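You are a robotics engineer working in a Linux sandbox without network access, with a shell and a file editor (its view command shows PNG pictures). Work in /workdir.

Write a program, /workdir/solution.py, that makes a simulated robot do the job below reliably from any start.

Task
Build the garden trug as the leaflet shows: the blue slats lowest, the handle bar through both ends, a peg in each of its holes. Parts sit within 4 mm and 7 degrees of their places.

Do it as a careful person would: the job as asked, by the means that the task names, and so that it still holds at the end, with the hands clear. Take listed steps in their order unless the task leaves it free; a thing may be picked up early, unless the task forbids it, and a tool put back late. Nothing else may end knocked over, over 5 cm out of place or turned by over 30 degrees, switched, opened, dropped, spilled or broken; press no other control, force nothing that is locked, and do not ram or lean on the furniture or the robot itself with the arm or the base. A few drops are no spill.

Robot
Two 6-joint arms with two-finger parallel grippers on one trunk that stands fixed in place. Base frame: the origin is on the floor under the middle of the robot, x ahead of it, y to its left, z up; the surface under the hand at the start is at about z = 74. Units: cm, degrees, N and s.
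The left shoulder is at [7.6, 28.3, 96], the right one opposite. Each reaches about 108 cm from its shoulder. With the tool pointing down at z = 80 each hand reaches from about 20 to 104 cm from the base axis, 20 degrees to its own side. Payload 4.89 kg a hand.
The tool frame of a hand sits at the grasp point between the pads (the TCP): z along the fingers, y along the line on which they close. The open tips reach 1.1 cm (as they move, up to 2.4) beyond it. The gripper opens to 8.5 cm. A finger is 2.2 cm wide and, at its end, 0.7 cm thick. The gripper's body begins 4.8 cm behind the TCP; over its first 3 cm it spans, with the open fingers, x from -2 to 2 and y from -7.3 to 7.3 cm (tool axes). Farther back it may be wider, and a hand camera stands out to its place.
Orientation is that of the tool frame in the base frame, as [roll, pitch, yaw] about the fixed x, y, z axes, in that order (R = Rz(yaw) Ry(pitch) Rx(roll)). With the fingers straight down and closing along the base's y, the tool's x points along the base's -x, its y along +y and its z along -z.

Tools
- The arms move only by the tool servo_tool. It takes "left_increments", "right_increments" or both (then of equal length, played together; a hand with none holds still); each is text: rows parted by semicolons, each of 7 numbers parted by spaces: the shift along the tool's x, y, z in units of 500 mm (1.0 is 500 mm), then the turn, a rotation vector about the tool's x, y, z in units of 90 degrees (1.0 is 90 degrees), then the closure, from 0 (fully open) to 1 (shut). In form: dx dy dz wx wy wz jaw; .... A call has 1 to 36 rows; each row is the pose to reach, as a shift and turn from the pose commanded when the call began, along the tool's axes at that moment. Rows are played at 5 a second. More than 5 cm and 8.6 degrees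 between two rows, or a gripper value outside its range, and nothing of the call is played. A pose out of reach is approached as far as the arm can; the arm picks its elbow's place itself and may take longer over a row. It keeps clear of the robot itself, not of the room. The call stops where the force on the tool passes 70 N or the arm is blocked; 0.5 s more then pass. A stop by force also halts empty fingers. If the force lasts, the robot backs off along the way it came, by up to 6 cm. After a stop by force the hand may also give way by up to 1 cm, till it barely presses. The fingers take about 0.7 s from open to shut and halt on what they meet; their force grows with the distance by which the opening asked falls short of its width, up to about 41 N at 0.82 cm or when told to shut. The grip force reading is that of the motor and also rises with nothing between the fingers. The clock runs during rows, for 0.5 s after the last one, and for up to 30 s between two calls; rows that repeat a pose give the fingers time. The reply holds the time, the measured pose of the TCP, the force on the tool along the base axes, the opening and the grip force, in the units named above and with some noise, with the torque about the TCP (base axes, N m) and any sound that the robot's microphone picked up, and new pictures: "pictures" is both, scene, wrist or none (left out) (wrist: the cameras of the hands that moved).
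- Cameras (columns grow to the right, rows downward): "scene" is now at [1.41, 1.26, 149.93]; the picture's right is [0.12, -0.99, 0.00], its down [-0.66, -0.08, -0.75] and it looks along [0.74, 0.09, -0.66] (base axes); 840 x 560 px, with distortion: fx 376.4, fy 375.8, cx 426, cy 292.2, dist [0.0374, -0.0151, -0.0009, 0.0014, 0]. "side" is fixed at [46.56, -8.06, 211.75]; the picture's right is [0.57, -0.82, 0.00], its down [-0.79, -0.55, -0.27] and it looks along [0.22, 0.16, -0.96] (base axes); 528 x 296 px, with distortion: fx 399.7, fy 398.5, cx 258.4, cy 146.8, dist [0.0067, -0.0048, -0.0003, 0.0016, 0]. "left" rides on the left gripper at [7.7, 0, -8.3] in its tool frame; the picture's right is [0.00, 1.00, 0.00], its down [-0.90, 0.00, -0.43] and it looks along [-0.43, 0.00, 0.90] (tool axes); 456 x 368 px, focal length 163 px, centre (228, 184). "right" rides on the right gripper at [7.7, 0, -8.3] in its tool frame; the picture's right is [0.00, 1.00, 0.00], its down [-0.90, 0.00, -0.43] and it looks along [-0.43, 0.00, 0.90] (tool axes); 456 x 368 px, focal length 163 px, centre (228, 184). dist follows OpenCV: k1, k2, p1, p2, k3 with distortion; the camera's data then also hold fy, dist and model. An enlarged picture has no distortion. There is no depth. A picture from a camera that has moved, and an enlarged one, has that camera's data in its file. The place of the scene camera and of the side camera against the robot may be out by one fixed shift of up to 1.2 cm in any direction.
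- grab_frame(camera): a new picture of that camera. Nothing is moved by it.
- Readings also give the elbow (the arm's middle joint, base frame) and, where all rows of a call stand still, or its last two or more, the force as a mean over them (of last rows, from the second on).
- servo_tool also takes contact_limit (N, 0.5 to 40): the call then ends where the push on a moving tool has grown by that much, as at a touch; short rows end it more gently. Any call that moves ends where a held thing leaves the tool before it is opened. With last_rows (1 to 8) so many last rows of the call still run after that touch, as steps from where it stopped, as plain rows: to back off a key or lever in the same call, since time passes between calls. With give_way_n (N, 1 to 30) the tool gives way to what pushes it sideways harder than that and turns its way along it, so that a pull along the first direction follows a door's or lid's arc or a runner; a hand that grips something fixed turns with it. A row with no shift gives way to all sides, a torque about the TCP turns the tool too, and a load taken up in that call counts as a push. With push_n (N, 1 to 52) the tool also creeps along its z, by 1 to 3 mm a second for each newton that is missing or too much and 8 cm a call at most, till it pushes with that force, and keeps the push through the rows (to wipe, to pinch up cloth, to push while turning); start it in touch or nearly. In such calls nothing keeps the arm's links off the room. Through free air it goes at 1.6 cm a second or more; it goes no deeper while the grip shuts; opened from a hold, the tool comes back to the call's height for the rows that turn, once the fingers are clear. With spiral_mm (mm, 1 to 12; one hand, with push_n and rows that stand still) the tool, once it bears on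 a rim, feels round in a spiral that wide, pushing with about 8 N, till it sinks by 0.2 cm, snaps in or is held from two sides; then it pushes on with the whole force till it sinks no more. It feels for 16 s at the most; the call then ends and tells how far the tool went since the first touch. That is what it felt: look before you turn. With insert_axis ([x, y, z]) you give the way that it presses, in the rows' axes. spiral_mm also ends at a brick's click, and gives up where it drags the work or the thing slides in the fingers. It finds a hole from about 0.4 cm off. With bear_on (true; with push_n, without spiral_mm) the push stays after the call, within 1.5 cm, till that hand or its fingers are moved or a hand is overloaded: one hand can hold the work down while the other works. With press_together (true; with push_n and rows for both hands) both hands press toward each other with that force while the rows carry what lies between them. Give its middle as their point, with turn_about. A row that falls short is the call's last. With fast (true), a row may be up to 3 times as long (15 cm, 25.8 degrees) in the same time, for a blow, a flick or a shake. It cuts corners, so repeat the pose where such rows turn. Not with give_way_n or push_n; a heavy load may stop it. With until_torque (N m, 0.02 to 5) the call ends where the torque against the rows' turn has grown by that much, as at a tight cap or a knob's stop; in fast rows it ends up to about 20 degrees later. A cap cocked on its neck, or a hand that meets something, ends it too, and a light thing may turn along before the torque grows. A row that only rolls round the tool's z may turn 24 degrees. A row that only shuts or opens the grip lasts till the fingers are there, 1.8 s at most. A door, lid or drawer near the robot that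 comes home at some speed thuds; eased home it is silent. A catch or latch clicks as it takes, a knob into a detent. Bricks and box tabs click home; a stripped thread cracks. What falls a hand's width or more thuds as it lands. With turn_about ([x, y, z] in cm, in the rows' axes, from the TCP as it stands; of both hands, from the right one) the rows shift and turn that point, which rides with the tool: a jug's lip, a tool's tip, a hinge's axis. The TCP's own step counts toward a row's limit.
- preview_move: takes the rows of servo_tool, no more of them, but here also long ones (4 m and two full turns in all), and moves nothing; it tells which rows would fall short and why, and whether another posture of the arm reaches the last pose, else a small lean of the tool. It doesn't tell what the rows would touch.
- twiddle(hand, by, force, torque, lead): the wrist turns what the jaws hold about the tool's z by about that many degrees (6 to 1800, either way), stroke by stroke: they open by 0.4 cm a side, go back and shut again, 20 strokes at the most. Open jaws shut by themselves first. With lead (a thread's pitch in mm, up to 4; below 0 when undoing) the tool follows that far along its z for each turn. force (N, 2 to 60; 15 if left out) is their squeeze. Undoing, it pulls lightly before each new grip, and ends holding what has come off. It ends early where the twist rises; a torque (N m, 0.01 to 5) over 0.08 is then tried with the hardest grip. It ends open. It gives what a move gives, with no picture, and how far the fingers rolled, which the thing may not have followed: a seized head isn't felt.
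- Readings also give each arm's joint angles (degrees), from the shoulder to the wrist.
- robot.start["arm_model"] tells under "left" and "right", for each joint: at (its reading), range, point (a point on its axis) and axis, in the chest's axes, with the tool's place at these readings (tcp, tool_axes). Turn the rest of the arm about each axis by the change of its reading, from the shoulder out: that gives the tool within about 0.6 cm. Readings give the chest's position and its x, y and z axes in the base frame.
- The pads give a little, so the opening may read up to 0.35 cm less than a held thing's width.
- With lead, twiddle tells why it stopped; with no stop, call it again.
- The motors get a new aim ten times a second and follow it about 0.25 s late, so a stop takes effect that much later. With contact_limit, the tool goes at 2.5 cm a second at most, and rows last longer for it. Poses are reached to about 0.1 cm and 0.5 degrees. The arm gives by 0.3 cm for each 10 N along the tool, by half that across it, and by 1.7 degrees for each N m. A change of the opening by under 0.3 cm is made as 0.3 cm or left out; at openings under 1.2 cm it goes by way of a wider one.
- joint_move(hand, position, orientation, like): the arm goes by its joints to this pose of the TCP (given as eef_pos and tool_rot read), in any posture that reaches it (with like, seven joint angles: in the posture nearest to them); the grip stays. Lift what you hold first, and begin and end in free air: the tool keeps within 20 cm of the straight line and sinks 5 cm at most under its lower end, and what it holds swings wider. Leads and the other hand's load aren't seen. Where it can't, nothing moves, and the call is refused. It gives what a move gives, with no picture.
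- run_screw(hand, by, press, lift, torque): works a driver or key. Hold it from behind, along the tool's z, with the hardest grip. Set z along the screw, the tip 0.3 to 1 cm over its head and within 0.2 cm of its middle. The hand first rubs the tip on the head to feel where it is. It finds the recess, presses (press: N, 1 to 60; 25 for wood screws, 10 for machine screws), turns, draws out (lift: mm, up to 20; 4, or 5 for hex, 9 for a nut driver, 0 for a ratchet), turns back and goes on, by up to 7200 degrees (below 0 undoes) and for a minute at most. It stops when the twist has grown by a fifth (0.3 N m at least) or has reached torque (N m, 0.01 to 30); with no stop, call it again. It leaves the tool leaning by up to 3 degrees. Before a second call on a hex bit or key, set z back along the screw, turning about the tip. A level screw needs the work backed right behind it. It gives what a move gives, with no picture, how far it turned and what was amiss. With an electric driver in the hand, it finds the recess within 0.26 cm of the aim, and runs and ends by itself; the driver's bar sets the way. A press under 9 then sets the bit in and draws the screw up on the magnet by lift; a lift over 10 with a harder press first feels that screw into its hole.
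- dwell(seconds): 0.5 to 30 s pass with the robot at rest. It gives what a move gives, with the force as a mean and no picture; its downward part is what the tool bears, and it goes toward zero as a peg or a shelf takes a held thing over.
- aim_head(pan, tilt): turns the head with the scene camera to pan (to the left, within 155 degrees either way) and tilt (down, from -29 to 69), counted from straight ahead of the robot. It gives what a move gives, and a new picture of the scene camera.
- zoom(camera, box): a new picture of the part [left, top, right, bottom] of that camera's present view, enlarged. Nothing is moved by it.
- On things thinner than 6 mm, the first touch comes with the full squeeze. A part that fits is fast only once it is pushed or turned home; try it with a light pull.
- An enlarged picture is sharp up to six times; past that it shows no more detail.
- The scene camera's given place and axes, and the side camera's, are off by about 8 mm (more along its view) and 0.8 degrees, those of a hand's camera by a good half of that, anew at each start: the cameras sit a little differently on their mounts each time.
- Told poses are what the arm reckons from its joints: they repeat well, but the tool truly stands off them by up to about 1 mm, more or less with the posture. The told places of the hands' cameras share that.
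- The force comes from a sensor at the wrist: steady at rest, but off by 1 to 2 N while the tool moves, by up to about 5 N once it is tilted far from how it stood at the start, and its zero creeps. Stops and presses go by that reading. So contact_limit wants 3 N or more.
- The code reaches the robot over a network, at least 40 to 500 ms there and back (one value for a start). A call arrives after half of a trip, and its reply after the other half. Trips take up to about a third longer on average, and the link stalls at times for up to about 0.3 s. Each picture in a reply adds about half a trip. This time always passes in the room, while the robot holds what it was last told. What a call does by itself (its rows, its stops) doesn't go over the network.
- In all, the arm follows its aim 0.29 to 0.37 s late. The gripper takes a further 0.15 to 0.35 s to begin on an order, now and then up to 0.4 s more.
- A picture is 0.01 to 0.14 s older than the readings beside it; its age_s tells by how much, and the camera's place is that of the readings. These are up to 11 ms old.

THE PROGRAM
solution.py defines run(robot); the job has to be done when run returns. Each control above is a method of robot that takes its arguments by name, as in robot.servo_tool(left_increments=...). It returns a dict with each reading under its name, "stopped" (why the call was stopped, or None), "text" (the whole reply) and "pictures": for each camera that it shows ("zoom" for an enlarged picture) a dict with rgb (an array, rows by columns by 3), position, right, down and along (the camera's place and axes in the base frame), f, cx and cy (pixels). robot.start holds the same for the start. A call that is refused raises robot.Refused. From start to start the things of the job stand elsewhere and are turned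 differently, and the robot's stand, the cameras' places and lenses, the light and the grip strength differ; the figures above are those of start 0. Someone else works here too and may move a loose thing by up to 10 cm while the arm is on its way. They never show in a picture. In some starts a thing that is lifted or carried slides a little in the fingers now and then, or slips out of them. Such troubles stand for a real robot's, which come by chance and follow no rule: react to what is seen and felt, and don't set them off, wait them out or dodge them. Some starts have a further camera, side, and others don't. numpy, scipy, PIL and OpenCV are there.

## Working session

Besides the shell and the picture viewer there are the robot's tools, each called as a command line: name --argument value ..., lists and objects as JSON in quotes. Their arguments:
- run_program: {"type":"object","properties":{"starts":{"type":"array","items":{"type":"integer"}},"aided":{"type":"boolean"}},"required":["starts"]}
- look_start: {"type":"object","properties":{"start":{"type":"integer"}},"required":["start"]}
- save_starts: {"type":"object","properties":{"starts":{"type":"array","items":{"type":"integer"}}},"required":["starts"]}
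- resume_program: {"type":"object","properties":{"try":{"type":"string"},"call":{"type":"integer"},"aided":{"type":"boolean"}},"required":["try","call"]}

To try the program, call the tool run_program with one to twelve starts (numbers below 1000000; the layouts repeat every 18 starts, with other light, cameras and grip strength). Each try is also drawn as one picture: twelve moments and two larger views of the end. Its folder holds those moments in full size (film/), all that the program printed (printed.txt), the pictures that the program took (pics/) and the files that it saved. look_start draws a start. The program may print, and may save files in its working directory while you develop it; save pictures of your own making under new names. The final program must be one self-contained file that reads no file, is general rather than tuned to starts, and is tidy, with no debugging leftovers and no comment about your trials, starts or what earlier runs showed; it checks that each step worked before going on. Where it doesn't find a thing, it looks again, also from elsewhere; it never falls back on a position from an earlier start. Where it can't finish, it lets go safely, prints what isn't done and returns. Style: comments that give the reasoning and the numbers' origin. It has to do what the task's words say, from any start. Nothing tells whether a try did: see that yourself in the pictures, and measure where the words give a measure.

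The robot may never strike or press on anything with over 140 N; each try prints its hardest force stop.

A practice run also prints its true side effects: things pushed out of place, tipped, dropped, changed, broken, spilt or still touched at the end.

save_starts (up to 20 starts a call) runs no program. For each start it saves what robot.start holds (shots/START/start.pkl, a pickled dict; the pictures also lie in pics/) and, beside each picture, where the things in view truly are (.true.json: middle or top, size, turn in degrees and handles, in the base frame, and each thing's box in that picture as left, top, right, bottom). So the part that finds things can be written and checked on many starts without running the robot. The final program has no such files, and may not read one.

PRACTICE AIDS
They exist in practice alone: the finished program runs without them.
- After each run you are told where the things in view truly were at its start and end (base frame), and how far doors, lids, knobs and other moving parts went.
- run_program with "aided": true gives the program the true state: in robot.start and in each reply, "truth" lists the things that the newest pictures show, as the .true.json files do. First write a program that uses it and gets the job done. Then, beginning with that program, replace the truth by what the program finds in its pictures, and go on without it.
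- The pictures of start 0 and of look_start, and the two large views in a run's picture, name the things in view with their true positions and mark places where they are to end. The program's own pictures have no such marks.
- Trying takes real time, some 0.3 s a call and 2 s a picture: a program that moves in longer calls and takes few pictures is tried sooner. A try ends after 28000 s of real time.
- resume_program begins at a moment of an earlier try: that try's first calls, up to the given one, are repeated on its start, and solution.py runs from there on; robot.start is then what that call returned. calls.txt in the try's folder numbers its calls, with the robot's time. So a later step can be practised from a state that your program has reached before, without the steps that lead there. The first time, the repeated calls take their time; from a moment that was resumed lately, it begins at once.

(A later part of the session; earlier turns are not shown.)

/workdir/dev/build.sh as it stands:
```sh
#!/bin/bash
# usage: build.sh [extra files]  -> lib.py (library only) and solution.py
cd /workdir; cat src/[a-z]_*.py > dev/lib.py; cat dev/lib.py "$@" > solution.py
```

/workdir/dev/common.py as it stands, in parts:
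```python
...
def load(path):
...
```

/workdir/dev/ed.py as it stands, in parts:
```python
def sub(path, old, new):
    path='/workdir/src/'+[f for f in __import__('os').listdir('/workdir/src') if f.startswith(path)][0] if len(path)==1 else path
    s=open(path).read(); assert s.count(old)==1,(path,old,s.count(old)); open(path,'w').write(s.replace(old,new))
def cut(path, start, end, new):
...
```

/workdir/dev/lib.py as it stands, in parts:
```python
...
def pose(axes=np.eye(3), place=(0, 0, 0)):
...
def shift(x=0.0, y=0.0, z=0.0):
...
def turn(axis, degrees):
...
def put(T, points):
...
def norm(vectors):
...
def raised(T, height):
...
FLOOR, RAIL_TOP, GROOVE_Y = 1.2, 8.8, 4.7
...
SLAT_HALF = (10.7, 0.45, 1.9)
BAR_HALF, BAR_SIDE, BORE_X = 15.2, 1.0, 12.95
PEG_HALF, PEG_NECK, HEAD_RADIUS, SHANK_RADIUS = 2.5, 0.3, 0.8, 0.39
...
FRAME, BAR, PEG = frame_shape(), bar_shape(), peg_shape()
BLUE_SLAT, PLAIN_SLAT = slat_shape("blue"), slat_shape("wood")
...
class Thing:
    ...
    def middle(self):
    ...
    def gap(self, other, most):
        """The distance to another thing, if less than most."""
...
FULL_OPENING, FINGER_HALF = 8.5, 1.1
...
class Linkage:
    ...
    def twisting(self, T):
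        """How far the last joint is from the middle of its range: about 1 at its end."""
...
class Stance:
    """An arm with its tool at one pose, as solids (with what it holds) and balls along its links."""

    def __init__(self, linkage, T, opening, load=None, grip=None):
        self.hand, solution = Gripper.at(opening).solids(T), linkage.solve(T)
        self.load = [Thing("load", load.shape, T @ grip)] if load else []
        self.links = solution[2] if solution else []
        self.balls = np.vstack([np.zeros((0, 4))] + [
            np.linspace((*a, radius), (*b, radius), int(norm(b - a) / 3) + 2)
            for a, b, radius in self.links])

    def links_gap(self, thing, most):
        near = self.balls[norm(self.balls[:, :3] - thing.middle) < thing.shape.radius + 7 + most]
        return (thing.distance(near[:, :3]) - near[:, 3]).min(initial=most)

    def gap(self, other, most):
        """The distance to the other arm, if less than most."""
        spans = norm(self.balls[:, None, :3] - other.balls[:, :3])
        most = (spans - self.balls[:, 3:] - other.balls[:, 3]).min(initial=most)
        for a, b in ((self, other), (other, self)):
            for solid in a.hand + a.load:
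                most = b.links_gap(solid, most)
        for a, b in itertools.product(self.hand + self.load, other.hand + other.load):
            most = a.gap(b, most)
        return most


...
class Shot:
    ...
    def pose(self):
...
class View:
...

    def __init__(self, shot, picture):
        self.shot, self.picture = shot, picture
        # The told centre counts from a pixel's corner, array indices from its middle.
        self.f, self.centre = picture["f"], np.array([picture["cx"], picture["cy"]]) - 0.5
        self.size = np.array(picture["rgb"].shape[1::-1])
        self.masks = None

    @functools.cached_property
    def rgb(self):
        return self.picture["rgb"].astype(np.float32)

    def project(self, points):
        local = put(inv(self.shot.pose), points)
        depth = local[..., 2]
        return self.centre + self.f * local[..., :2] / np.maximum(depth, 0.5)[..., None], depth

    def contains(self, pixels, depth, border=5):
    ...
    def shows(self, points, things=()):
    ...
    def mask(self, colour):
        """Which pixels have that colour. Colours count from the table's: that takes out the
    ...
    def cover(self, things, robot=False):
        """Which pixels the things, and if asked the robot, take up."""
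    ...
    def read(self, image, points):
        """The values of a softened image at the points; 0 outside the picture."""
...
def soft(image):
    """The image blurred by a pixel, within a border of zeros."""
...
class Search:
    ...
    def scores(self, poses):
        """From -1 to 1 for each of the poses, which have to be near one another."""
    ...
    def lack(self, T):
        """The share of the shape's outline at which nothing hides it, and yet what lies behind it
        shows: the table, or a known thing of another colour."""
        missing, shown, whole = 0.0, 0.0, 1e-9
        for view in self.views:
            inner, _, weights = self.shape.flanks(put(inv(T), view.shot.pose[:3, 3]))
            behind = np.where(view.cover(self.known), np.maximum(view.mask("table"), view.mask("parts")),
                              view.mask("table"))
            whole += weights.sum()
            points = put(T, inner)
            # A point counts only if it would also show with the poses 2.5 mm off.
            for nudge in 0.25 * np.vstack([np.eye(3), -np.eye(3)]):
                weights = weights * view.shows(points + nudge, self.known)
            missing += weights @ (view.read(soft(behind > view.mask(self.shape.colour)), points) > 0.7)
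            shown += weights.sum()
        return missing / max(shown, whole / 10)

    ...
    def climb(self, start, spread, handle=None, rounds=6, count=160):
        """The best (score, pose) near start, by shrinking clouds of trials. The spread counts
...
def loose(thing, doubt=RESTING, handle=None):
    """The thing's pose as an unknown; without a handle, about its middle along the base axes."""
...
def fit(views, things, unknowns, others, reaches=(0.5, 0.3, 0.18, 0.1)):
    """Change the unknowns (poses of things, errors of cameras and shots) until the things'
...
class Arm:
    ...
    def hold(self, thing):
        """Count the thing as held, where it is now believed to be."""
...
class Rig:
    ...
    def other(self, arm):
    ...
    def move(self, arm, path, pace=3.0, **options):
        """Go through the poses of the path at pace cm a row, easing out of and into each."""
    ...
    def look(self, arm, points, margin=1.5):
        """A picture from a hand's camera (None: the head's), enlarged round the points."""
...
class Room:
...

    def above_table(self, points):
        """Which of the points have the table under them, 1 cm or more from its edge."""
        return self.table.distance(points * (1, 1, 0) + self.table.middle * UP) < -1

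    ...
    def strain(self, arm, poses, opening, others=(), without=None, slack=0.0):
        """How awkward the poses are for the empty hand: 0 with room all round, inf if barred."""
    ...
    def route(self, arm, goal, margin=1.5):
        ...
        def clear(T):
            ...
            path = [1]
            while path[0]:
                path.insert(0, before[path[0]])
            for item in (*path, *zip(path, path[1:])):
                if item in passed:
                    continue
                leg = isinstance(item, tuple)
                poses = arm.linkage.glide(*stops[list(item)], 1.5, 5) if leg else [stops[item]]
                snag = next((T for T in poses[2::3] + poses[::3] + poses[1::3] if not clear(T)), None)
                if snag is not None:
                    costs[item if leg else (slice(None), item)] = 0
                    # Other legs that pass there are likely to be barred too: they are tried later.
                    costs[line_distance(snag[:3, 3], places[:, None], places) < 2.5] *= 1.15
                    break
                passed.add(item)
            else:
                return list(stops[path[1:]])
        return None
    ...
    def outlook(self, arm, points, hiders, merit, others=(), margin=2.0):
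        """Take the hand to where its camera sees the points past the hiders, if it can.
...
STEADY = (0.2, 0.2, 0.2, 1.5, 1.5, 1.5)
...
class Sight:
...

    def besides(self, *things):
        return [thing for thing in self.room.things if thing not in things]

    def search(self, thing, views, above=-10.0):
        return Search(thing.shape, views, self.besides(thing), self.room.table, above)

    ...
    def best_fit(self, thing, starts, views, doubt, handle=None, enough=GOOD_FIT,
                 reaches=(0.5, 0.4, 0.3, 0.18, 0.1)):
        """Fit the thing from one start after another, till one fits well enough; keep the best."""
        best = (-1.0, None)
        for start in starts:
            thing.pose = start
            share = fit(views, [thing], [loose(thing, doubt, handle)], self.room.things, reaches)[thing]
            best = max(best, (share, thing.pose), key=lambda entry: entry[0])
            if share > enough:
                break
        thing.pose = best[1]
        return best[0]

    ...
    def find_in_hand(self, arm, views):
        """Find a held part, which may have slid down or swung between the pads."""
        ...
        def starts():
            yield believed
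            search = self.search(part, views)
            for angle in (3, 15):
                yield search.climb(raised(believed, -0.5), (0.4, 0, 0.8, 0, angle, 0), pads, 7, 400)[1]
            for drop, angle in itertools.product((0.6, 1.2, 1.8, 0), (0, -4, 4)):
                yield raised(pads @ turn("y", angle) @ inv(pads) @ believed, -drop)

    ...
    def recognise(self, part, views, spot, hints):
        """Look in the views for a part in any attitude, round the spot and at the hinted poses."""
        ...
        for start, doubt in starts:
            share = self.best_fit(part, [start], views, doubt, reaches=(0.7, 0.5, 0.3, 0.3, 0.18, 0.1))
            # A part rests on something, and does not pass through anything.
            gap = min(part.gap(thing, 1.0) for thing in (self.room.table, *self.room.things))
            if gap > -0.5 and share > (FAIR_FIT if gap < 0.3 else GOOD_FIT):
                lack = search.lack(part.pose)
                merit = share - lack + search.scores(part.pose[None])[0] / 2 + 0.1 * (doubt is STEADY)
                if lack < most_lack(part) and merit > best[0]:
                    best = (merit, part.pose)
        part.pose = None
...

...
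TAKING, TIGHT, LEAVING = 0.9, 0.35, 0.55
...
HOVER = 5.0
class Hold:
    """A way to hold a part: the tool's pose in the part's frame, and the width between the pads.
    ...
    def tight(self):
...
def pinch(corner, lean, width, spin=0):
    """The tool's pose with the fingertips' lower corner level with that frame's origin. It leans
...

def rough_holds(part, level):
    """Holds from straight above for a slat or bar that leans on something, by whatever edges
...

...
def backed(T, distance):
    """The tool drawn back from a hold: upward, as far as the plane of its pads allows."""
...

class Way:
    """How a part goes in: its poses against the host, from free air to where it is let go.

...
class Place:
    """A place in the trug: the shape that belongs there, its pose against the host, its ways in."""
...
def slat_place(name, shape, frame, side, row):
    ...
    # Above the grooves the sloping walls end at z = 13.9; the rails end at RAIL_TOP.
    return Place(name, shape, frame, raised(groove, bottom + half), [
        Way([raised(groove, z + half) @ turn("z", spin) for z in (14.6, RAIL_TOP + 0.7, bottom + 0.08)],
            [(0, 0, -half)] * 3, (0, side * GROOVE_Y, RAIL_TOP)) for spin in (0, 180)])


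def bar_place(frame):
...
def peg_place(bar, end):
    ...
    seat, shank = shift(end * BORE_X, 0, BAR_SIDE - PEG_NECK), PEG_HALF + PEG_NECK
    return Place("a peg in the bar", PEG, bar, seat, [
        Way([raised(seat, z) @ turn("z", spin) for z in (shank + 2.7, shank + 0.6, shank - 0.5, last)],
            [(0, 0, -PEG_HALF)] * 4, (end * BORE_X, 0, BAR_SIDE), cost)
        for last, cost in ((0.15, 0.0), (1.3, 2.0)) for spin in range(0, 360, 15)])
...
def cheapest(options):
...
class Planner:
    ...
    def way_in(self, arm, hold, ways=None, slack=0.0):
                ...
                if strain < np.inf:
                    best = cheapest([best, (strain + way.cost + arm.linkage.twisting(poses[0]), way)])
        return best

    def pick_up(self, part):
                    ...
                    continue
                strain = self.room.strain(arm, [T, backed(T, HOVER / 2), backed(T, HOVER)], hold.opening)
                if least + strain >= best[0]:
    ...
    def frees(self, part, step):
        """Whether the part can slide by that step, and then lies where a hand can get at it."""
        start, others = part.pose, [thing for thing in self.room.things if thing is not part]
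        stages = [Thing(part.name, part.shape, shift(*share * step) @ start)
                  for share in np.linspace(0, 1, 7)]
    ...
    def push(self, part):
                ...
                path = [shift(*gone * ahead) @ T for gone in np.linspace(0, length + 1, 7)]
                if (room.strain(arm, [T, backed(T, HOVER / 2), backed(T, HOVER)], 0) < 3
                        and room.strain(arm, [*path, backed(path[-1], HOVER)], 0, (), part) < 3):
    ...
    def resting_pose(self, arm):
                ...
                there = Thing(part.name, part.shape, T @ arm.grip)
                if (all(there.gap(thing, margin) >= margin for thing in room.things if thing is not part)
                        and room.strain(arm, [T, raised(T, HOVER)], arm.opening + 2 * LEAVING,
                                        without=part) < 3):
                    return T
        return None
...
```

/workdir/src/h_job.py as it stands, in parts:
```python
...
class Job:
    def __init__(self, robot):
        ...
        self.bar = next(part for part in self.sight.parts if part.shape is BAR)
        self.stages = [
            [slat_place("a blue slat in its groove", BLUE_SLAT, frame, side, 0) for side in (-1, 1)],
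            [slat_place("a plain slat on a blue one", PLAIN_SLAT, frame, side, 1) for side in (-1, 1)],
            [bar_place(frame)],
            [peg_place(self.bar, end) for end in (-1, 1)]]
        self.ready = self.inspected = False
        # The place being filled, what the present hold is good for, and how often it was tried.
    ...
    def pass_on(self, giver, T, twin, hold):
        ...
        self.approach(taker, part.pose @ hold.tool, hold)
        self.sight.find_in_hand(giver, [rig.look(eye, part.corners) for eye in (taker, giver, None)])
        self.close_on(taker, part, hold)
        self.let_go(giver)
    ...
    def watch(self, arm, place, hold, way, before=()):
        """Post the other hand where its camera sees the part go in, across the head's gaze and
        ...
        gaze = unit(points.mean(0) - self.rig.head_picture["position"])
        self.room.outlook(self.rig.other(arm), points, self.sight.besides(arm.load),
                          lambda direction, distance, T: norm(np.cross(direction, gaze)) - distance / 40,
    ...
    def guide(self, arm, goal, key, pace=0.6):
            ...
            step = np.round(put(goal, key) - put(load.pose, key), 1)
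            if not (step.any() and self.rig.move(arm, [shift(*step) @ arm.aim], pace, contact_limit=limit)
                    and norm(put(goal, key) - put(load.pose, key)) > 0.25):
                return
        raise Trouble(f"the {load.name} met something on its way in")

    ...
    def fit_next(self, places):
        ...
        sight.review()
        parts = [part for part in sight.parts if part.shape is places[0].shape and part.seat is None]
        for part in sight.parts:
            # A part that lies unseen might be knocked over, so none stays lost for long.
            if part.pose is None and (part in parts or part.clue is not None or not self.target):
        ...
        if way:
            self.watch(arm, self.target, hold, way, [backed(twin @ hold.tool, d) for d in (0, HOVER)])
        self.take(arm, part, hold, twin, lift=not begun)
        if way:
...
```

```bash
cd /workdir/dev; cat > e11.py <<'E'
from ed import *
sub('b','''"""An arm with its tool at one pose, as solids (with what it holds) and balls along its links."""''','''"""An arm with its tool at one pose: solids for hand and load, and balls along its links."""''')
cut('c','''            behind = np.where(view.cover(self.known)''','''            shown += weights.sum()''','''            points, colour = put(T, inner), view.mask(self.shape.colour)
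            behind = np.maximum(view.mask("table"), view.mask("parts") * view.cover(self.known))
            whole += weights.sum()
            # A point counts only if it would also show with the poses 2.5 mm off.
            for nudge in 0.25 * np.vstack([np.eye(3), -np.eye(3)]):
                weights = weights * view.shows(points + nudge, self.known)
            missing += weights @ (view.read(soft(behind > colour), points) > 0.7)
''')
sub('e','''                snag = next((T for T in poses[2::3] + poses[::3] + poses[1::3] if not clear(T)), None)
''','''                # Testing every third pose first finds a snag sooner.
                poses = poses[2::3] + poses[::3] + poses[1::3]
                snag = next(itertools.filterfalse(clear, poses), None)
''')
sub('f','''            share = fit(views, [thing], [loose(thing, doubt, handle)], self.room.things, reaches)[thing]
''','''            unknowns = [loose(thing, doubt, handle)]
            share = fit(views, [thing], unknowns, self.room.things, reaches)[thing]
''')
sub('f','''                yield search.climb(raised(believed, -0.5), (0.4, 0, 0.8, 0, angle, 0), pads, 7, 400)[1]
''','''                spread = (0.4, 0, 0.8, 0, angle, 0)
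                yield search.climb(raised(believed, -0.5), spread, pads, rounds=7, count=400)[1]
''')
sub('f','''            share = self.best_fit(part, [start], views, doubt, reaches=(0.7, 0.5, 0.3, 0.3, 0.18, 0.1))
''','''            share = self.best_fit(part, [start], views, doubt,
                                  reaches=(0.7, 0.5, 0.3, 0.3, 0.18, 0.1))
''')
sub('f','''                lack = search.lack(part.pose)
                merit = share - lack + search.scores(part.pose[None])[0] / 2 + 0.1 * (doubt is STEADY)
''','''                lack, score = search.lack(part.pose), search.scores(part.pose[None])[0]
                # Of two that fit about equally, a hinted pose is the likelier.
                merit = share - lack + score / 2 + 0.1 * (doubt is STEADY)
''')
cut('g','@functools.cache\ndef holds','def rough_holds','''def slat_holds():
    # By its faces, the tips reach 2.3 cm down a slat: 3 mm short of the rack's rails.
    _, thick, wide = SLAT_HALF
    for along, lean in itertools.product(range(-8, 9, 2), range(-30, 31, 10)):
        yield Hold(pinch(shift(along, 0, wide - 2.3), lean, 2 * thick), 2 * thick,
                   abs(along) / 4 + abs(lean) / 12)
    # One that lies flat is taken by its edges, with the tips 2 mm above the table.
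    for along, lean in itertools.product((0, -3.5, 3.5, -7, 7, -9.3, 9.3), (0, -12, 12, -24, 24)):
        yield Hold(pinch(turn("x", 90) @ shift(along, 0, 0.2 - thick), lean, 2 * wide), 2 * wide,
                   abs(along) / 8 + abs(lean) / 8, "pass")


def bar_holds():
    # The bar's last 3.2 cm stay outside the frame, so it is held 1.3 from its end. The tips
    # stay 3 mm above the table.
    width, depth = 2 * BAR_SIDE, 0.3 - BAR_SIDE
    for lean, spin in itertools.product((8, 15, 25), (0, 180)):
        yield Hold(pinch(shift(1.3 - BAR_HALF, 0, depth), -lean, width, spin), width,
                   abs(lean - 15) / 15)
    # With its holes turned sideways, or its end out of reach, it has to change hands.
    for roll, along, lean in itertools.product((0, 90), (0, -6, 6, -12, 12), (0, -20, 20)):
        yield Hold(pinch(turn("x", roll) @ shift(along, 0, depth), lean, width), width,
                   abs(along) / 8 + abs(lean) / 12, "pass")


def peg_holds():
    # A peg's head ends 1.5 mm from the wall, so the fingers may take it off their middle. With
    # the steep leans the tips end 2 mm above the table when the peg lies on its side.
    head = 2 * HEAD_RADIUS
    sides = [(lean, side) for lean in (0, -15, 15, -30, 30) for side in (0, -0.5, 0.5)]
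    sides += [(sign * lean, sign * (FINGER_HALF * np.cos(np.radians(lean)) - 0.6))
              for lean in (45, 55) for sign in (-1, 1)]
    for lean, side in sides:
        yield Hold(pinch(shift(side, 0, PEG_NECK + 0.45), lean, head), head,
                   abs(lean) / 20 + abs(side))
    # One that lies in a tight spot is taken by its head, its neck, its shank or its two ends.
    lying = turn("y", 90) @ shift(z=0.2 - HEAD_RADIUS)
    grips = ((1.6, 0, head), (0.4, 0, head), (-1.2, 0, 2 * SHANK_RADIUS), (0, 90, 2 * PEG_HALF))
    for rank, (along, yaw, width) in enumerate(grips):
        for lean, spin in itertools.product((0, -20, 20, -35, 35), (0, 180)):
            yield Hold(pinch(shift(z=along) @ lying @ turn("z", yaw), lean, width, spin), width,
                       3 + rank + abs(lean) / 20, "shift")


@functools.cache
def holds(shape):
    """The holds to choose from, the best first: near the part's middle and upright."""
    found = list({BAR: bar_holds, PEG: peg_holds}.get(shape, slat_holds)())
    return sorted(found + [hold.tight() for hold in found], key=lambda hold: hold.cost)


''')
sub('g','''class Way:
''','''def descent(T):
    """Poses on the hand's way down to a hold."""
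    return [T, backed(T, HOVER / 2), backed(T, HOVER)]


class Way:
''')
sub('g','''self.room.strain(arm, [T, backed(T, HOVER / 2), backed(T, HOVER)], hold.opening)''','''self.room.strain(arm, descent(T), hold.opening)''')
sub('g','''room.strain(arm, [T, backed(T, HOVER / 2), backed(T, HOVER)], 0) < 3''','''room.strain(arm, descent(T), 0) < 3''')
sub('g','''    return Place(name, shape, frame, raised(groove, bottom + half), [
        Way([raised(groove, z + half) @ turn("z", spin) for z in (14.6, RAIL_TOP + 0.7, bottom + 0.08)],
            [(0, 0, -half)] * 3, (0, side * GROOVE_Y, RAIL_TOP)) for spin in (0, 180)])
''','''    halts = (14.6, RAIL_TOP + 0.7, bottom + 0.08)
    return Place(name, shape, frame, raised(groove, bottom + half), [
        Way([raised(groove, z + half) @ turn("z", spin) for z in halts],
            [(0, 0, -half)] * 3, (0, side * GROOVE_Y, RAIL_TOP)) for spin in (0, 180)])
''')
sub('g','''    return Place("a peg in the bar", PEG, bar, seat, [
        Way([raised(seat, z) @ turn("z", spin) for z in (shank + 2.7, shank + 0.6, shank - 0.5, last)],
''','''    halts = (shank + 2.7, shank + 0.6, shank - 0.5)
    return Place("a peg in the bar", PEG, bar, seat, [
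        Way([raised(seat, z) @ turn("z", spin) for z in (*halts, last)],
''')
sub('g','''                    best = cheapest([best, (strain + way.cost + arm.linkage.twisting(poses[0]), way)])
''','''                    strain += way.cost + arm.linkage.twisting(poses[0])
                    best = cheapest([best, (strain, way)])
''')
sub('g','''                if (all(there.gap(thing, margin) >= margin for thing in room.things if thing is not part)
                        and room.strain(arm, [T, raised(T, HOVER)], arm.opening + 2 * LEAVING,
                                        without=part) < 3):
''','''                if (all(there.gap(thing, margin) >= margin for thing in room.besides(part))
                        and room.strain(arm, [T, raised(T, HOVER)], arm.opening + 2 * LEAVING) < 3):
''')
sub('g','''        start, others = part.pose, [thing for thing in self.room.things if thing is not part]
''','''        start, others = part.pose, self.room.besides(part)
''')
sub('e','''    def above_table(self''','''    def besides(self, *things):
        return [thing for thing in self.things if thing not in things]

    def above_table(self''')
sub('f','''    def besides(self, *things):
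        return [thing for thing in self.room.things if thing not in things]

''','')
import re
for f in 'fh':
    p='/workdir/src/'+[x for x in __import__('os').listdir('/workdir/src') if x.startswith(f)][0]
    s=open(p).read().replace('self.besides(','self.room.besides(').replace('self.sight.besides(','self.room.besides(');open(p,'w').write(s)
sub('h','''        self.stages = [
            [slat_place("a blue slat in its groove", BLUE_SLAT, frame, side, 0) for side in (-1, 1)],
            [slat_place("a plain slat on a blue one", PLAIN_SLAT, frame, side, 1) for side in (-1, 1)],
            [bar_place(frame)],
            [peg_place(self.bar, end) for end in (-1, 1)]]
''','''        rows = ("a blue slat in its groove", BLUE_SLAT), ("a plain slat on a blue one", PLAIN_SLAT)
        self.stages = [[slat_place(name, shape, frame, side, row) for side in (-1, 1)]
                       for row, (name, shape) in enumerate(rows)]
        self.stages += [[bar_place(frame)], [peg_place(self.bar, end) for end in (-1, 1)]]
''')
sub('h','''        self.sight.find_in_hand(giver, [rig.look(eye, part.corners) for eye in (taker, giver, None)])
''','''        views = [rig.look(camera, part.corners) for camera in (taker, giver, None)]
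        self.sight.find_in_hand(giver, views)
''')
sub('h','''        self.room.outlook(self.rig.other(arm), points, self.room.besides(arm.load),
                          lambda direction, distance, T: norm(np.cross(direction, gaze)) - distance / 40,
                          stances)
''','''
        def merit(direction, distance, T):
            return norm(np.cross(direction, gaze)) - distance / 40

        self.room.outlook(self.rig.other(arm), points, self.room.besides(arm.load), merit, stances)
''')
sub('h','''            if not (step.any() and self.rig.move(arm, [shift(*step) @ arm.aim], pace, contact_limit=limit)
                    and norm(put(goal, key) - put(load.pose, key)) > 0.25):
                return
''','''            path = [shift(*step) @ arm.aim]
            stopped = step.any() and self.rig.move(arm, path, pace, contact_limit=limit)
            if not stopped or norm(put(goal, key) - put(load.pose, key)) < 0.25:
                return
''')
sub('h','''        parts = [part for part in sight.parts if part.shape is places[0].shape and part.seat is None]
''','''        parts = [part for part in sight.parts
                 if part.shape is places[0].shape and part.seat is None]
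''')
sub('h','''            self.watch(arm, self.target, hold, way, [backed(twin @ hold.tool, d) for d in (0, HOVER)])
''','''            self.watch(arm, self.target, hold, way, descent(twin @ hold.tool))
''')
E
python3 e11.py; ./build.sh; cd ..; awk 'length>100 {print FILENAME":"FNR": "length": "$0}' src/*.py; grep -n "besides" dev/*.py | grep -v "^dev/lib\|^dev/e[0-9]"; cd dev; python3 t_plan.py 1 9 10 & python3 t_lost.py 2 9 10 11; wait
```

```text
src/f_sight.py:136: 103:                 if not room.outlook(arm, frame.corners, self.room.besides(frame), novelty, margin=3.0):
9 ['DRAG[ 0.6 -5. ] 2s>15r>pass', "NOPICK[102.0, 40.0, ('frame', 3.9, 170), ('rack', 4.0, 177), ('leaflet', 0.5, 177)]", 'DRAG[-0.9 -4.9] 1s>27l>rest>6l'] 10
10 ['DRAG[-0.2  5. ] 2s>6r'] 8
1 [86.  20.8] -112 ['5l', '7l', '5l', '14r>pass', '3r', '5l', '5r'] 31
11 ['DRAG[ 0.3 -5. ] 2s>14r>pass', "NOPICK[94.0, -0.0, ('frame', 1.0, 177), ('blue slat', 2.1, 177), ('rack', 1.0, 178), ('leaflet', 2.9, 178)]", "NOPICK[84.0, 9.0, ('frame', 0.1, 108), ('blue slat', 3.6, 108), ('blue slat', 3.2, 108), ('rack', 3.0, 109), ('rack', 3.5, 109)]"] 15
9 [91.1 17.6] -83 ['12l', '14r>pass', '10l', '16r>pass', '3l', '7r', '5l'] 32
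10 [82.   9.3] 96 ['5l', '5r', '5l', '5r', '3r', '5r', '20r>rest>4l'] 40
```

```bash
cd /workdir && sed -n 130,140p src/f_sight.py && wc -l src/*.py && cat dev/build.sh && ls dev runs
```

```text
                spread = min((2 * np.sqrt(max(0.0, 3 - np.sum(T[:3, :3] * A))) for A in attitudes),
                             default=-direction[2])
                slant = norm(direction[:2]) if attitudes else 0.0
                return min(spread, 2.2) + slant / 2 - abs(distance - 29) / 15

            for _ in range(4):
                if not room.outlook(arm, frame.corners, self.room.besides(frame), novelty, margin=3.0):
                    break
                attitudes.append(arm.pose[:3, :3])
                if arm.camera.tint is None:
                    rig.look(arm, frame.corners, 99).learn_tint(room.level)
   333 src/a_geometry.py
   155 src/b_body.py
   446 src/c_vision.py
   149 src/d_arms.py
   205 src/e_room.py
   327 src/f_sight.py
   367 src/g_plan.py
   343 src/h_job.py
  2325 total
#!/bin/bash
# usage: build.sh [extra files]  -> lib.py (library only) and solution.py
cd /workdir; cat src/[a-z]_*.py > dev/lib.py; cat dev/lib.py "$@" > solution.py
dev:
build.sh
cal0.py
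cal1.py
collect1.py
colstat.py
common.py
debug.py
e1.py
e10.py
e11.py
e2.py
e3.py
e4.py
e5.py
e6.py
e7.py
e8.py
e9.py
ed.py
explore1.py
force_push.py
geo_fit.py
geo_fit2.py
hooks.py
lg.sh
lib.py
look_hand.py
only_bar.py
replay.py
servo_test.py
show.sh
stack.py
t_a.py
t_b.py
t_body.py
t_c.py
t_dbg.py
t_det.py
t_h.py
t_hand.py
t_i.py
t_lost.py
t_m.py
t_mask.py
t_plan.py
t_r4.py
t_route.py
t_routes.py
t_show.py
t_x.py
world.py

runs:
002_start0
003_start0
004_start1
004_start10
004_start13
004_start15
004_start2
004_start9
005_start0
006_start0
007_start0
008_start2
008_start4
008_start5
008_start6
009_start0
009_start2
009_start4
009_start5
009_start6
009_start7
010_start18
010_start20
010_start4
010_start5
011_start1
011_start14
011_start4
011_start5
011_start7
011_start9
012_start1
012_start10
012_start11
012_start12
012_start13
012_start14
012_start15
012_start3
012_start4
012_start8
013_start22
013_start25
014_start0
015_start20
015_start24
015_start27
015_start34
015_start35
015_start37
015_start41
015_start45
015_start46
015_start50
```

```bash
cd /workdir && cat src/a_geometry.py src/b_body.py
```

```text
"""Build the garden trug: blue slats, plain slats, handle bar, pegs, in the leaflet's order.

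The fits are tight (under 1 mm of play) and the frame is loose and light, so it slides away
before the wrist sensor feels much. The work is therefore guided by sight: wire models of the
parts are fitted to the edges in enlarged pictures. The same fit first calibrates the cameras,
with the frame as the gauge, and later measures each held part against its place, just before
it goes in. Force only guards the last centimetres.

Units are cm, degrees and N. A pose is a 4 x 4 matrix in the base frame.
"""
import functools
import itertools

import cv2
import numpy as np
from scipy.ndimage import gaussian_filter1d, label
from scipy.sparse.csgraph import dijkstra
from scipy.spatial import ConvexHull
from scipy.spatial.transform import Rotation

HANDS = ("left", "right")
UP = np.array([0.0, 0.0, 1.0])


class Trouble(Exception):
    """A step did not work out; the message says what was seen or felt."""

    def __init__(self, message, weight=1):
        super().__init__(message)
        self.weight = weight


# --------------------------------------------------------------------------------------------
# Poses
# --------------------------------------------------------------------------------------------

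def pose(axes=np.eye(3), place=(0, 0, 0)):
    T = np.eye(4)
    T[:3, :3], T[:3, 3] = axes, place
    return T


def shift(x=0.0, y=0.0, z=0.0):
    return pose(place=(x, y, z))


def turn(axis, degrees):
    i, j = {"x": (1, 2), "y": (2, 0), "z": (0, 1)}[axis]
    T = np.eye(4)
    T[i, i] = T[j, j] = np.cos(np.radians(degrees))
    T[j, i] = np.sin(np.radians(degrees))
    T[i, j] = -T[j, i]
    return T


def inv(T):
    return pose(T[:3, :3].T, -T[:3, :3].T @ T[:3, 3])


def rigid(T):
    """The pose rid of the rounding errors that long chains of products blow up."""
    return pose(Rotation.from_matrix(T[:3, :3]).as_matrix(), T[:3, 3])


def put(T, points):
    return np.asarray(points, float) @ T[:3, :3].T + T[:3, 3]


def twist(six):
    """The pose of a shift and a rotation vector (degrees)."""
    return pose(Rotation.from_rotvec(six[3:], degrees=True).as_matrix(), six[:3])


def between(A, B):
    """The shift and rotation vector, along A's axes, that lead from A to B."""
    D = inv(A) @ B
    return np.r_[D[:3, 3], Rotation.from_matrix(D[:3, :3]).as_rotvec(degrees=True)]


def apart(A, B):
    """Distance and angle between two poses."""
    six = between(A, B)
    return norm(six[:3]), norm(six[3:])


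def norm(vectors):
    return np.linalg.norm(vectors, axis=-1)


def unit(vectors):
    return vectors / np.maximum(norm(vectors), 1e-9)[..., None]


def dot(a, b):
    return (a * b).sum(-1)


def heading(T):
    return np.degrees(np.arctan2(T[1, 0], T[0, 0]))


def raised(T, height):
    return shift(z=height) @ T


def swing(start, end):
    """The shortest turn that takes one direction to another."""
    axis = np.cross(start, end)
    return twist(np.r_[0, 0, 0, unit(axis) * np.degrees(np.arctan2(norm(axis), start @ end))])


def spanned(x, y):
    """The attitude with this x axis, and its y axis as near to that y as can be."""
    z = unit(np.cross(x, y))
    return pose(np.c_[unit(x), np.cross(z, unit(x)), z])


# --------------------------------------------------------------------------------------------
# Shapes
# --------------------------------------------------------------------------------------------

def box(xs, ys, zs):
    return np.array(list(itertools.product(xs, ys, zs)), float)


def ring(radius, z, x=0.0, count=16):
    angles = np.arange(count) * 2 * np.pi / count
    return np.c_[x + radius * np.cos(angles), radius * np.sin(angles), np.full(count, z)]


class Shape:
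    """A union of convex pieces, each given by its corners, and the rims of its holes.

    Points strewn along its edges serve to match it with pictures and to test for collisions.
    `turns` leave the shape as it is; `grain` is the pitch of the grid on which it is sought.
    """

    def __init__(self, pieces, colour=None, rims=(), step=0.4, turns=(), grain=0.8):
        self.pieces, self.colour, self.grain = pieces, colour, grain
        self.turns = [np.eye(4), *turns]
        self.corners = np.vstack(pieces)
        self.middle = (self.corners.min(0) + self.corners.max(0)) / 2
        self.half = self.corners.max(0) - self.middle
        self.radius, self.lengthwise = norm(self.corners - self.middle).max(), self.half.argmax()
        planes, edges = [], []
        for corners in pieces:
            hull = ConvexHull(corners)
            planes.append(np.unique(hull.equations.round(5), axis=0))
            for k, m in itertools.product(range(len(hull.simplices)), range(3)):
                other = hull.neighbors[k, m]
                faces = hull.equations[[k, other], :3]
                if other > k and faces[0] @ faces[1] < 0.9995:
                    edges.append((*corners[np.delete(hull.simplices[k], m)], *faces, 0))
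        for loop, face in rims:
            edges += [(a, b, face, face, 1) for a, b in zip(loop, np.roll(loop, 1, 0))]
        self.planes = np.vstack(planes)
        self.firsts = np.cumsum([0] + [len(p) for p in planes[:-1]])
        rows = []
        for a, b, face_a, face_b, is_rim in edges:
            count = max(int(norm(b - a) / step + 0.6), is_rim)
            rows += [(*(a + (b - a) * (k + 0.5) / count), *unit(b - a), *face_a, *face_b, is_rim)
                     for k in range(count)]
        rows = np.array(rows)
        # Where two pieces meet, a face lies against the neighbour and its edges do not show.
        for face, other in ((slice(6, 9), slice(9, 12)), (slice(9, 12), slice(6, 9))):
            n, m = rows[:, face], rows[:, other]
            probe = rows[:, :3] + 0.05 * n - 0.1 * (m - n * dot(m, n)[:, None])
            rows = rows[self.distance(probe) > 0]
        self.points, self.along, self.face_a, self.face_b = np.split(rows[:, :12], 4, axis=1)
        self.is_rim = rows[:, 12] > 0
        # For collisions, one point in each 6 mm cube is enough.
        probes = np.vstack([self.corners, self.points])
        self.probes = probes[np.unique(np.floor(probes / 0.6), axis=0, return_index=True)[1]]

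    def distance(self, points):
        """Signed distance of the points from the surface; a little short near edges."""
        heights = points @ self.planes[:, :3].T + self.planes[:, 3]
        return np.maximum.reduceat(heights, self.firsts, axis=1).min(1)

    def hides(self, points, eye):
        """Whether the line from each point to the eye passes through a piece."""
        near = points @ self.planes[:, :3].T + self.planes[:, 3]
        far = self.planes[:, :3] @ eye + self.planes[:, 3]
        cut = near / np.where(near == far, 1e-9, near - far)
        enter = np.where(near > 0, np.where(far > 0, 2.0, cut), 0.0)
        leave = np.where((near <= 0) & (far > 0), cut, 1.0)
        return (np.maximum.reduceat(enter, self.firsts, axis=1)
                < np.minimum.reduceat(leave, self.firsts, axis=1)).any(1)

    def edges_seen(self, eye, inner=True):
        """Indices of the edge points that show from the eye: those of the silhouette and, with
        inner, also the outlines within it, the rims and the square creases."""
        sight = unit(eye - self.points)
        a, b = dot(sight, self.face_a), dot(sight, self.face_b)
        shown = a * b < 0
        if inner:
            sharp = self.is_rim | (dot(self.face_a, self.face_b) < 0.3)
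            shown |= sharp & (np.minimum(a, b) > 0.15)
        index = np.flatnonzero(shown)
        lifted = self.points[index] + 0.02 * (self.face_a[index] + self.face_b[index])
        if not inner:
            # Nothing of the shape may lie behind the edge either.
            lifted = 2 * (self.points[index] + 0.1 * self.outward(index, eye)) - eye
        return index[~self.hides(lifted, eye)]

    def outward(self, index, eye):
        """The direction away from the shape at these edge points, square to the line of sight."""
        out = unit(np.cross(self.along[index], eye - self.points[index]))
        return out * np.sign(dot(out, self.face_a[index] + self.face_b[index]))[:, None]

    def flanks(self, eye, count=90):
        """Pairs of points just inside and just outside the silhouette, as seen from the eye,
        with weights by which the short ends of a long shape count for more."""
        index = self.edges_seen(eye, inner=False)
        index = index[::max(1, len(index) // count)]
        points, out = self.points[index], self.outward(index, eye)
        # Colours blur over about 3 mm.
        inner, outer = points - max(0.35, 0.45 * self.grain) * out, points + self.grain * out
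        keep = self.hides(2 * inner - eye, eye) & ~self.hides(2 * outer - eye, eye)
        alike = (np.maximum(out[keep] @ out[keep].T, 0) ** 8).sum(1)
        return inner[keep], outer[keep], alike ** -0.5


# The parts' sizes, as measured in close pictures of the hand cameras (to about 0.3 mm).
# Frame: x along its length, y across, z up from its underside.
WALL_IN, WALL_OUT, WALL_TOP = 10.8, 12.0, 18.0
FLOOR, RAIL_TOP, GROOVE_Y = 1.2, 8.8, 4.7
WINDOW_Z, WINDOW_HALF = 15.0, 1.07
# Slat, bar and peg have their origin in the middle; x is the length of slat and bar.
SLAT_HALF = (10.7, 0.45, 1.9)
BAR_HALF, BAR_SIDE, BORE_X = 15.2, 1.0, 12.95
PEG_HALF, PEG_NECK, HEAD_RADIUS, SHANK_RADIUS = 2.5, 0.3, 0.8, 0.39
RACK_FLOOR, RACK_TOP = 0.6, 1.8
HALF_TURNS = [turn(axis, 180) for axis in "xyz"]


def frame_shape():
    pieces, rims = [box((-WALL_IN, WALL_IN), (-5.96, 5.96), (0, FLOOR))], []
    for end in (-1, 1):
        # An end wall is 12 wide up to z = 9.6 and tapers to 5.2; its edges have a 1.5 mm bevel.
        layers = ((WALL_IN, 0.15), (WALL_IN + 0.15, 0), (WALL_OUT - 0.15, 0), (WALL_OUT, 0.15))
        pieces.append(np.array([(end * x, side * y, z) for x, cut in layers for side in (-1, 1)
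                                for y, z in ((5.97 - cut, cut), (5.97 - cut, 9.6 - 0.2 * cut),
                                             (2.6 - 0.65 * cut, WALL_TOP - cut))]))
        # Two rails, 1 deep and chamfered at the top, make each groove.
        for side, (back, face) in itertools.product((-1, 1), ((3.4, 4.17), (5.98, 5.23))):
            section = ((back, FLOOR), (face, FLOOR), (face, RAIL_TOP - 0.2),
                       (face + 0.16 * np.sign(back - face), RAIL_TOP), (back, RAIL_TOP))
            pieces.append(np.array([(end * x, side * y, z) for x in (9.8, WALL_IN)
                                    for y, z in section]))
        for x, facing in ((WALL_IN, -end), (WALL_OUT, end)):
            square = WINDOW_HALF * np.array([(0, -1, -1), (0, 1, -1), (0, 1, 1), (0, -1, 1)])
            rims.append((square + (end * x, 0, WINDOW_Z), (facing, 0, 0)))
    return Shape(pieces, "wood", rims, turns=[turn("z", 180)], grain=1.2)


def slat_shape(colour):
    # The saw marks make the faces look 0.2 mm thinner than they grip; the bevel is 0.8 mm.
    half = np.array(SLAT_HALF) - (0, 0.02, 0)
    slabs = [box(*[(-h, h) for h in half - 0.08 * (1 - axis)]) for axis in np.eye(3)]
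    return Shape([np.vstack(slabs)], colour, step=0.25, turns=HALF_TURNS)


def bar_shape():
    # Both tips taper by 2.8 mm over the last 4 mm. The bores' edge lies 1.2 mm down a countersink.
    body = box((0.4 - BAR_HALF, BAR_HALF - 0.4), (-BAR_SIDE, BAR_SIDE), (-BAR_SIDE, BAR_SIDE))
    tips = box((-BAR_HALF, BAR_HALF), (-0.72, 0.72), (-0.72, 0.72))
    rims = [(ring(0.46, side * (BAR_SIDE - 0.01), end * BORE_X, 12), (0, 0, side))
            for end in (-1, 1) for side in (-1, 1)]
    return Shape([np.vstack([body, tips])], "wood", rims, step=0.3, turns=HALF_TURNS)


def peg_shape():
    head = np.vstack([ring(0.68, PEG_HALF), ring(HEAD_RADIUS, PEG_HALF - 0.12),
                      ring(HEAD_RADIUS, PEG_NECK + 0.05), ring(0.75, PEG_NECK)])
    shank = np.vstack([ring(SHANK_RADIUS, PEG_NECK), ring(SHANK_RADIUS, 0.25 - PEG_HALF),
                       ring(0.27, -PEG_HALF)])
    return Shape([head, shank], "red", step=0.15, grain=0.4)


FRAME, BAR, PEG = frame_shape(), bar_shape(), peg_shape()
BLUE_SLAT, PLAIN_SLAT = slat_shape("blue"), slat_shape("wood")
# Things that are only to be kept clear of: a slat's share of its rack, the block with two peg
# holes, and the leaflet, a 42 x 29.7 sheet that leans back by 27 degrees on a stand (its x runs
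# along its lower edge, its y to the back).
RACK = Shape([box((-7, 7), (-0.5, 0.5), (0, RACK_FLOOR)), box((-7, 7), (0.5, 1.7), (0, RACK_TOP)),
              box((-7, 7), (-1.7, -0.5), (0, RACK_TOP))], "wood", step=1.0)
BLOCK = Shape([box((-4.6, 4.6), (-1.6, 1.6), (0, 3.4))], "wood", turns=[turn("z", 180)])
SHEET = Shape([put(turn("x", -27), box((-21, 21), (0, 0.2), (0.1, 29.7)))], "white", step=0.8,
              grain=2.0)
LEAFLET = Shape([np.vstack([SHEET.corners, box((-21, 21), (19.3,), (0,))])], "white", step=2.0)


class Thing:
    """Something in the room, with the pose at which it is believed to be."""

    def __init__(self, name, shape, where):
        self.name, self.shape, self.pose = name, shape, where

    @property
    def middle(self):
        return put(self.pose, self.shape.middle)

    @property
    def corners(self):
        return put(self.pose, self.shape.corners)

    def distance(self, points):
        return self.shape.distance(put(inv(self.pose), points))

    def gap(self, other, most):
        """The distance to another thing, if less than most."""
        if norm(self.middle - other.middle) > self.shape.radius + other.shape.radius + most:
            return most
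        for a, b in ((self, other), (other, self)):
            probes = put(inv(b.pose) @ a.pose, a.shape.probes)
            probes = probes[(abs(probes - b.shape.middle) < b.shape.half + max(most, 0)).all(1)]
            most = b.shape.distance(probes).min(initial=most)
        return most

    def hides(self, points, eye):
        # Only lines that come within the bounding sphere need the full test.
        hidden = line_distance(self.middle, points, eye) < self.shape.radius
        if hidden.any():
            local = inv(self.pose)
            hidden[hidden] = self.shape.hides(put(local, points[hidden]), put(local, eye))
        return hidden


def line_distance(points, a, b):
    """Distance of the points from the line segments a-b (either may be one or many)."""
    share = np.clip(dot(points - a, b - a) / np.maximum(dot(b - a, b - a), 1e-9), 0, 1)
    return norm(points - a - share[..., None] * (b - a))


# --------------------------------------------------------------------------------------------
# The robot's body
# --------------------------------------------------------------------------------------------

FULL_OPENING, FINGER_HALF = 8.5, 1.1
# The hand camera's told place in the tool frame: tilted by 25.5 degrees toward the fingers.
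MOUNT = shift(7.69, 0, -8.365) @ turn("y", -25.5) @ turn("z", 90)
# Fingers down, camera toward the robot.
DOWN = turn("y", 180)


def fingertip(opening):
    """How far the tips reach beyond the TCP: 1.1 open and 2.4 shut, on the links' arc."""
    return 2.4 - 1.3 * (opening / FULL_OPENING) ** 2


class Gripper:
    """Boxes round the gripper at one opening, from the task's figures and from pictures."""
    made = {}

    @classmethod
    def at(cls, opening):
        opening = round(opening * 4) / 4
        if opening not in cls.made:
            cls.made[opening] = cls(opening)
        return cls.made[opening]

    def __init__(self, opening):
        tip, pad = fingertip(opening), opening / 2
        pieces = []
        for side in (-1, 1):
            def slab(half_width, inner, outer, z):
                return box((-half_width, half_width), (side * inner, side * outer), (z,))
            pieces.append(np.vstack([slab(1.1, pad, pad + 0.75, tip),
                                     slab(1.1, pad, pad + 1.4, tip - 1.8),
                                     slab(1.1, pad, pad + 1.6, tip - 3.8)]))
            pieces.append(np.vstack([slab(1.4, pad + 0.3, pad + 2.0, tip - 3.8),
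                                     slab(1.9, pad + 0.3, pad + 3.2, tip - 5.2),
                                     slab(2.0, 0.0, max(6.5, pad + 3.1), -6.5),
                                     slab(2.0, 0.0, 7.0, -10.0)]))
        pieces.append(np.vstack([box((-2, 2), (-3, 3), (-5.5,)), ring(3.9, -8.5, count=8),
                                 ring(4.2, -15.0, count=8)]))
        pieces.append(box((-6.2, -3.0), (-1.8, 1.8), (-14.5, -8.5)))
        self.shape = Shape(pieces, step=0.7)
        housing = put(MOUNT, box((-1.5, 1.5), (-1.5, 1.5), (-2.9, 0.1)))
        bracket = np.vstack([put(MOUNT, box((-0.8, 0.8), (0,), (-2.4, -1.0))),
                             box((3.0,), (-0.8, 0.8), (-14.0, -12.0))])
        self.camera = Shape([housing, bracket], step=0.7)

    def solids(self, T):
        return [Thing("gripper", self.shape, T), Thing("camera", self.camera, T)]


class Linkage:
    """Where an arm's joints are for a pose of its tool, in the posture that it starts in."""

    def __init__(self, start, hand):
        model = start["arm_model"][hand]
        chest = pose(np.array(start["chest axes"]).T, start["chest position"])
        joints = put(chest, model["point"])
        sideways = chest[:3, :3] @ model["axis"][1]
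        self.base = joints[0]
        self.offsets = (joints - self.base) @ sideways
        flat = joints - self.offsets[:, None] * sideways
        self.upper, self.fore = norm(flat[3] - flat[1]), norm(flat[4] - flat[3])
        tcp, along = put(chest, model["tcp"]), chest[:3, :3] @ model["tool_axes"][2]
        self.tool = (tcp - joints[5]) @ along
        self.wrist = norm(tcp - self.tool * along - joints[5])

    def solve(self, T):
        """(spare reach, last joint's angle, links as capsules), or None out of reach."""
        along = T[:3, 2]
        hub = T[:3, 3] - self.tool * along
        dx, dy = (hub - self.base)[:2]
        if np.hypot(dx, dy) < 25:
            return None
        pan = np.arctan2(dy, dx) - np.arcsin(self.offsets[5] / np.hypot(dx, dy))
        out = np.array([np.cos(pan), np.sin(pan), 0])
        sideways = np.array([-out[1], out[0], 0])
        forward = np.array([along[2] * -out[0], along[2] * -out[1], along @ out])
        # A tool within 17 degrees of the sideways axis locks the wrist.
        if norm(forward) < 0.3:
            return None
        forward = unit(forward)
        knuckle = hub - self.wrist * forward
        span = knuckle - self.offsets[5] * sideways - self.base
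        length = norm(span)
        spare = self.upper + self.fore - length
        if spare <= 0 or length < 25:
            return None
        share = (self.upper ** 2 - self.fore ** 2 + length ** 2) / (2 * length)
        rise = (span @ out * UP - span[2] * out) / length
        elbow = self.base + share * span / length + np.sqrt(self.upper ** 2 - share ** 2) * rise
        end = self.base + span
        inward = np.sign(self.offsets[5]) * sideways
        links = [(self.base + 13.8 * inward, elbow + 13.8 * inward, 6.5),
                 (elbow - 2 * inward, elbow + 15 * inward, 6.5), (elbow, end, 5.0),
                 (end - 2 * inward, knuckle, 4.6), (knuckle - 3 * forward, hub, 4.6),
                 (hub - 3 * along, hub + 10 * along, 4.4)]
        roll = np.degrees(np.arctan2(T[:3, 1] @ forward, -T[:3, 0] @ forward))
        return spare, roll, links

    def spare(self, T):
        """By how much the arm could reach farther; negative if it cannot take that pose."""
        solution = self.solve(T)
        # The last joint ends at 175 degrees.
        return solution[0] if solution and abs(solution[1]) < 165 else -1.0

    def twisting(self, T):
        """How far the last joint is from the middle of its range: about 1 at its end."""
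        return abs(self.solve(T)[1]) / 150

    def glide(self, A, B, length, angle):
        """Poses after A up to B, no farther apart than length and angle. Place, lean and spin
        change evenly; the spin goes the way round that does not cross the last joint's end."""
        ends = []
        for T in (A, B):
            lean = between(np.eye(4), swing(-UP, T[:3, 2]))[3:]
            spin = heading(twist(np.r_[0, 0, 0, -lean]) @ T @ DOWN)
            pan = np.degrees(np.arctan2(*(T[:3, 3] - self.base)[1::-1]))
            ends.append(np.r_[T[:3, 3], lean, pan + (spin - pan + 180) % 360 - 180])
        change = ends[1] - ends[0]
        count = int(max(norm(change[:3]) / length, np.hypot(*change[3:5]) / angle,
                        1.3 * norm(change[3:]) / angle)) + 1
        stages = [ends[0] + change * k / count for k in range(1, count + 1)]
        return [twist(stage[:6]) @ turn("z", stage[6]) @ DOWN for stage in stages]


class Stance:
    """An arm with its tool at one pose: solids for hand and load, and balls along its links."""

    def __init__(self, linkage, T, opening, load=None, grip=None):
        self.hand, solution = Gripper.at(opening).solids(T), linkage.solve(T)
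        self.load = [Thing("load", load.shape, T @ grip)] if load else []
        self.links = solution[2] if solution else []
        self.balls = np.vstack([np.zeros((0, 4))] + [
            np.linspace((*a, radius), (*b, radius), int(norm(b - a) / 3) + 2)
            for a, b, radius in self.links])

    def links_gap(self, thing, most):
        near = self.balls[norm(self.balls[:, :3] - thing.middle) < thing.shape.radius + 7 + most]
        return (thing.distance(near[:, :3]) - near[:, 3]).min(initial=most)

    def gap(self, other, most):
        """The distance to the other arm, if less than most."""
        spans = norm(self.balls[:, None, :3] - other.balls[:, :3])
        most = (spans - self.balls[:, 3:] - other.balls[:, 3]).min(initial=most)
        for a, b in ((self, other), (other, self)):
            for solid in a.hand + a.load:
                most = b.links_gap(solid, most)
        for a, b in itertools.product(self.hand + self.load, other.hand + other.load):
            most = a.gap(b, most)
        return most
```

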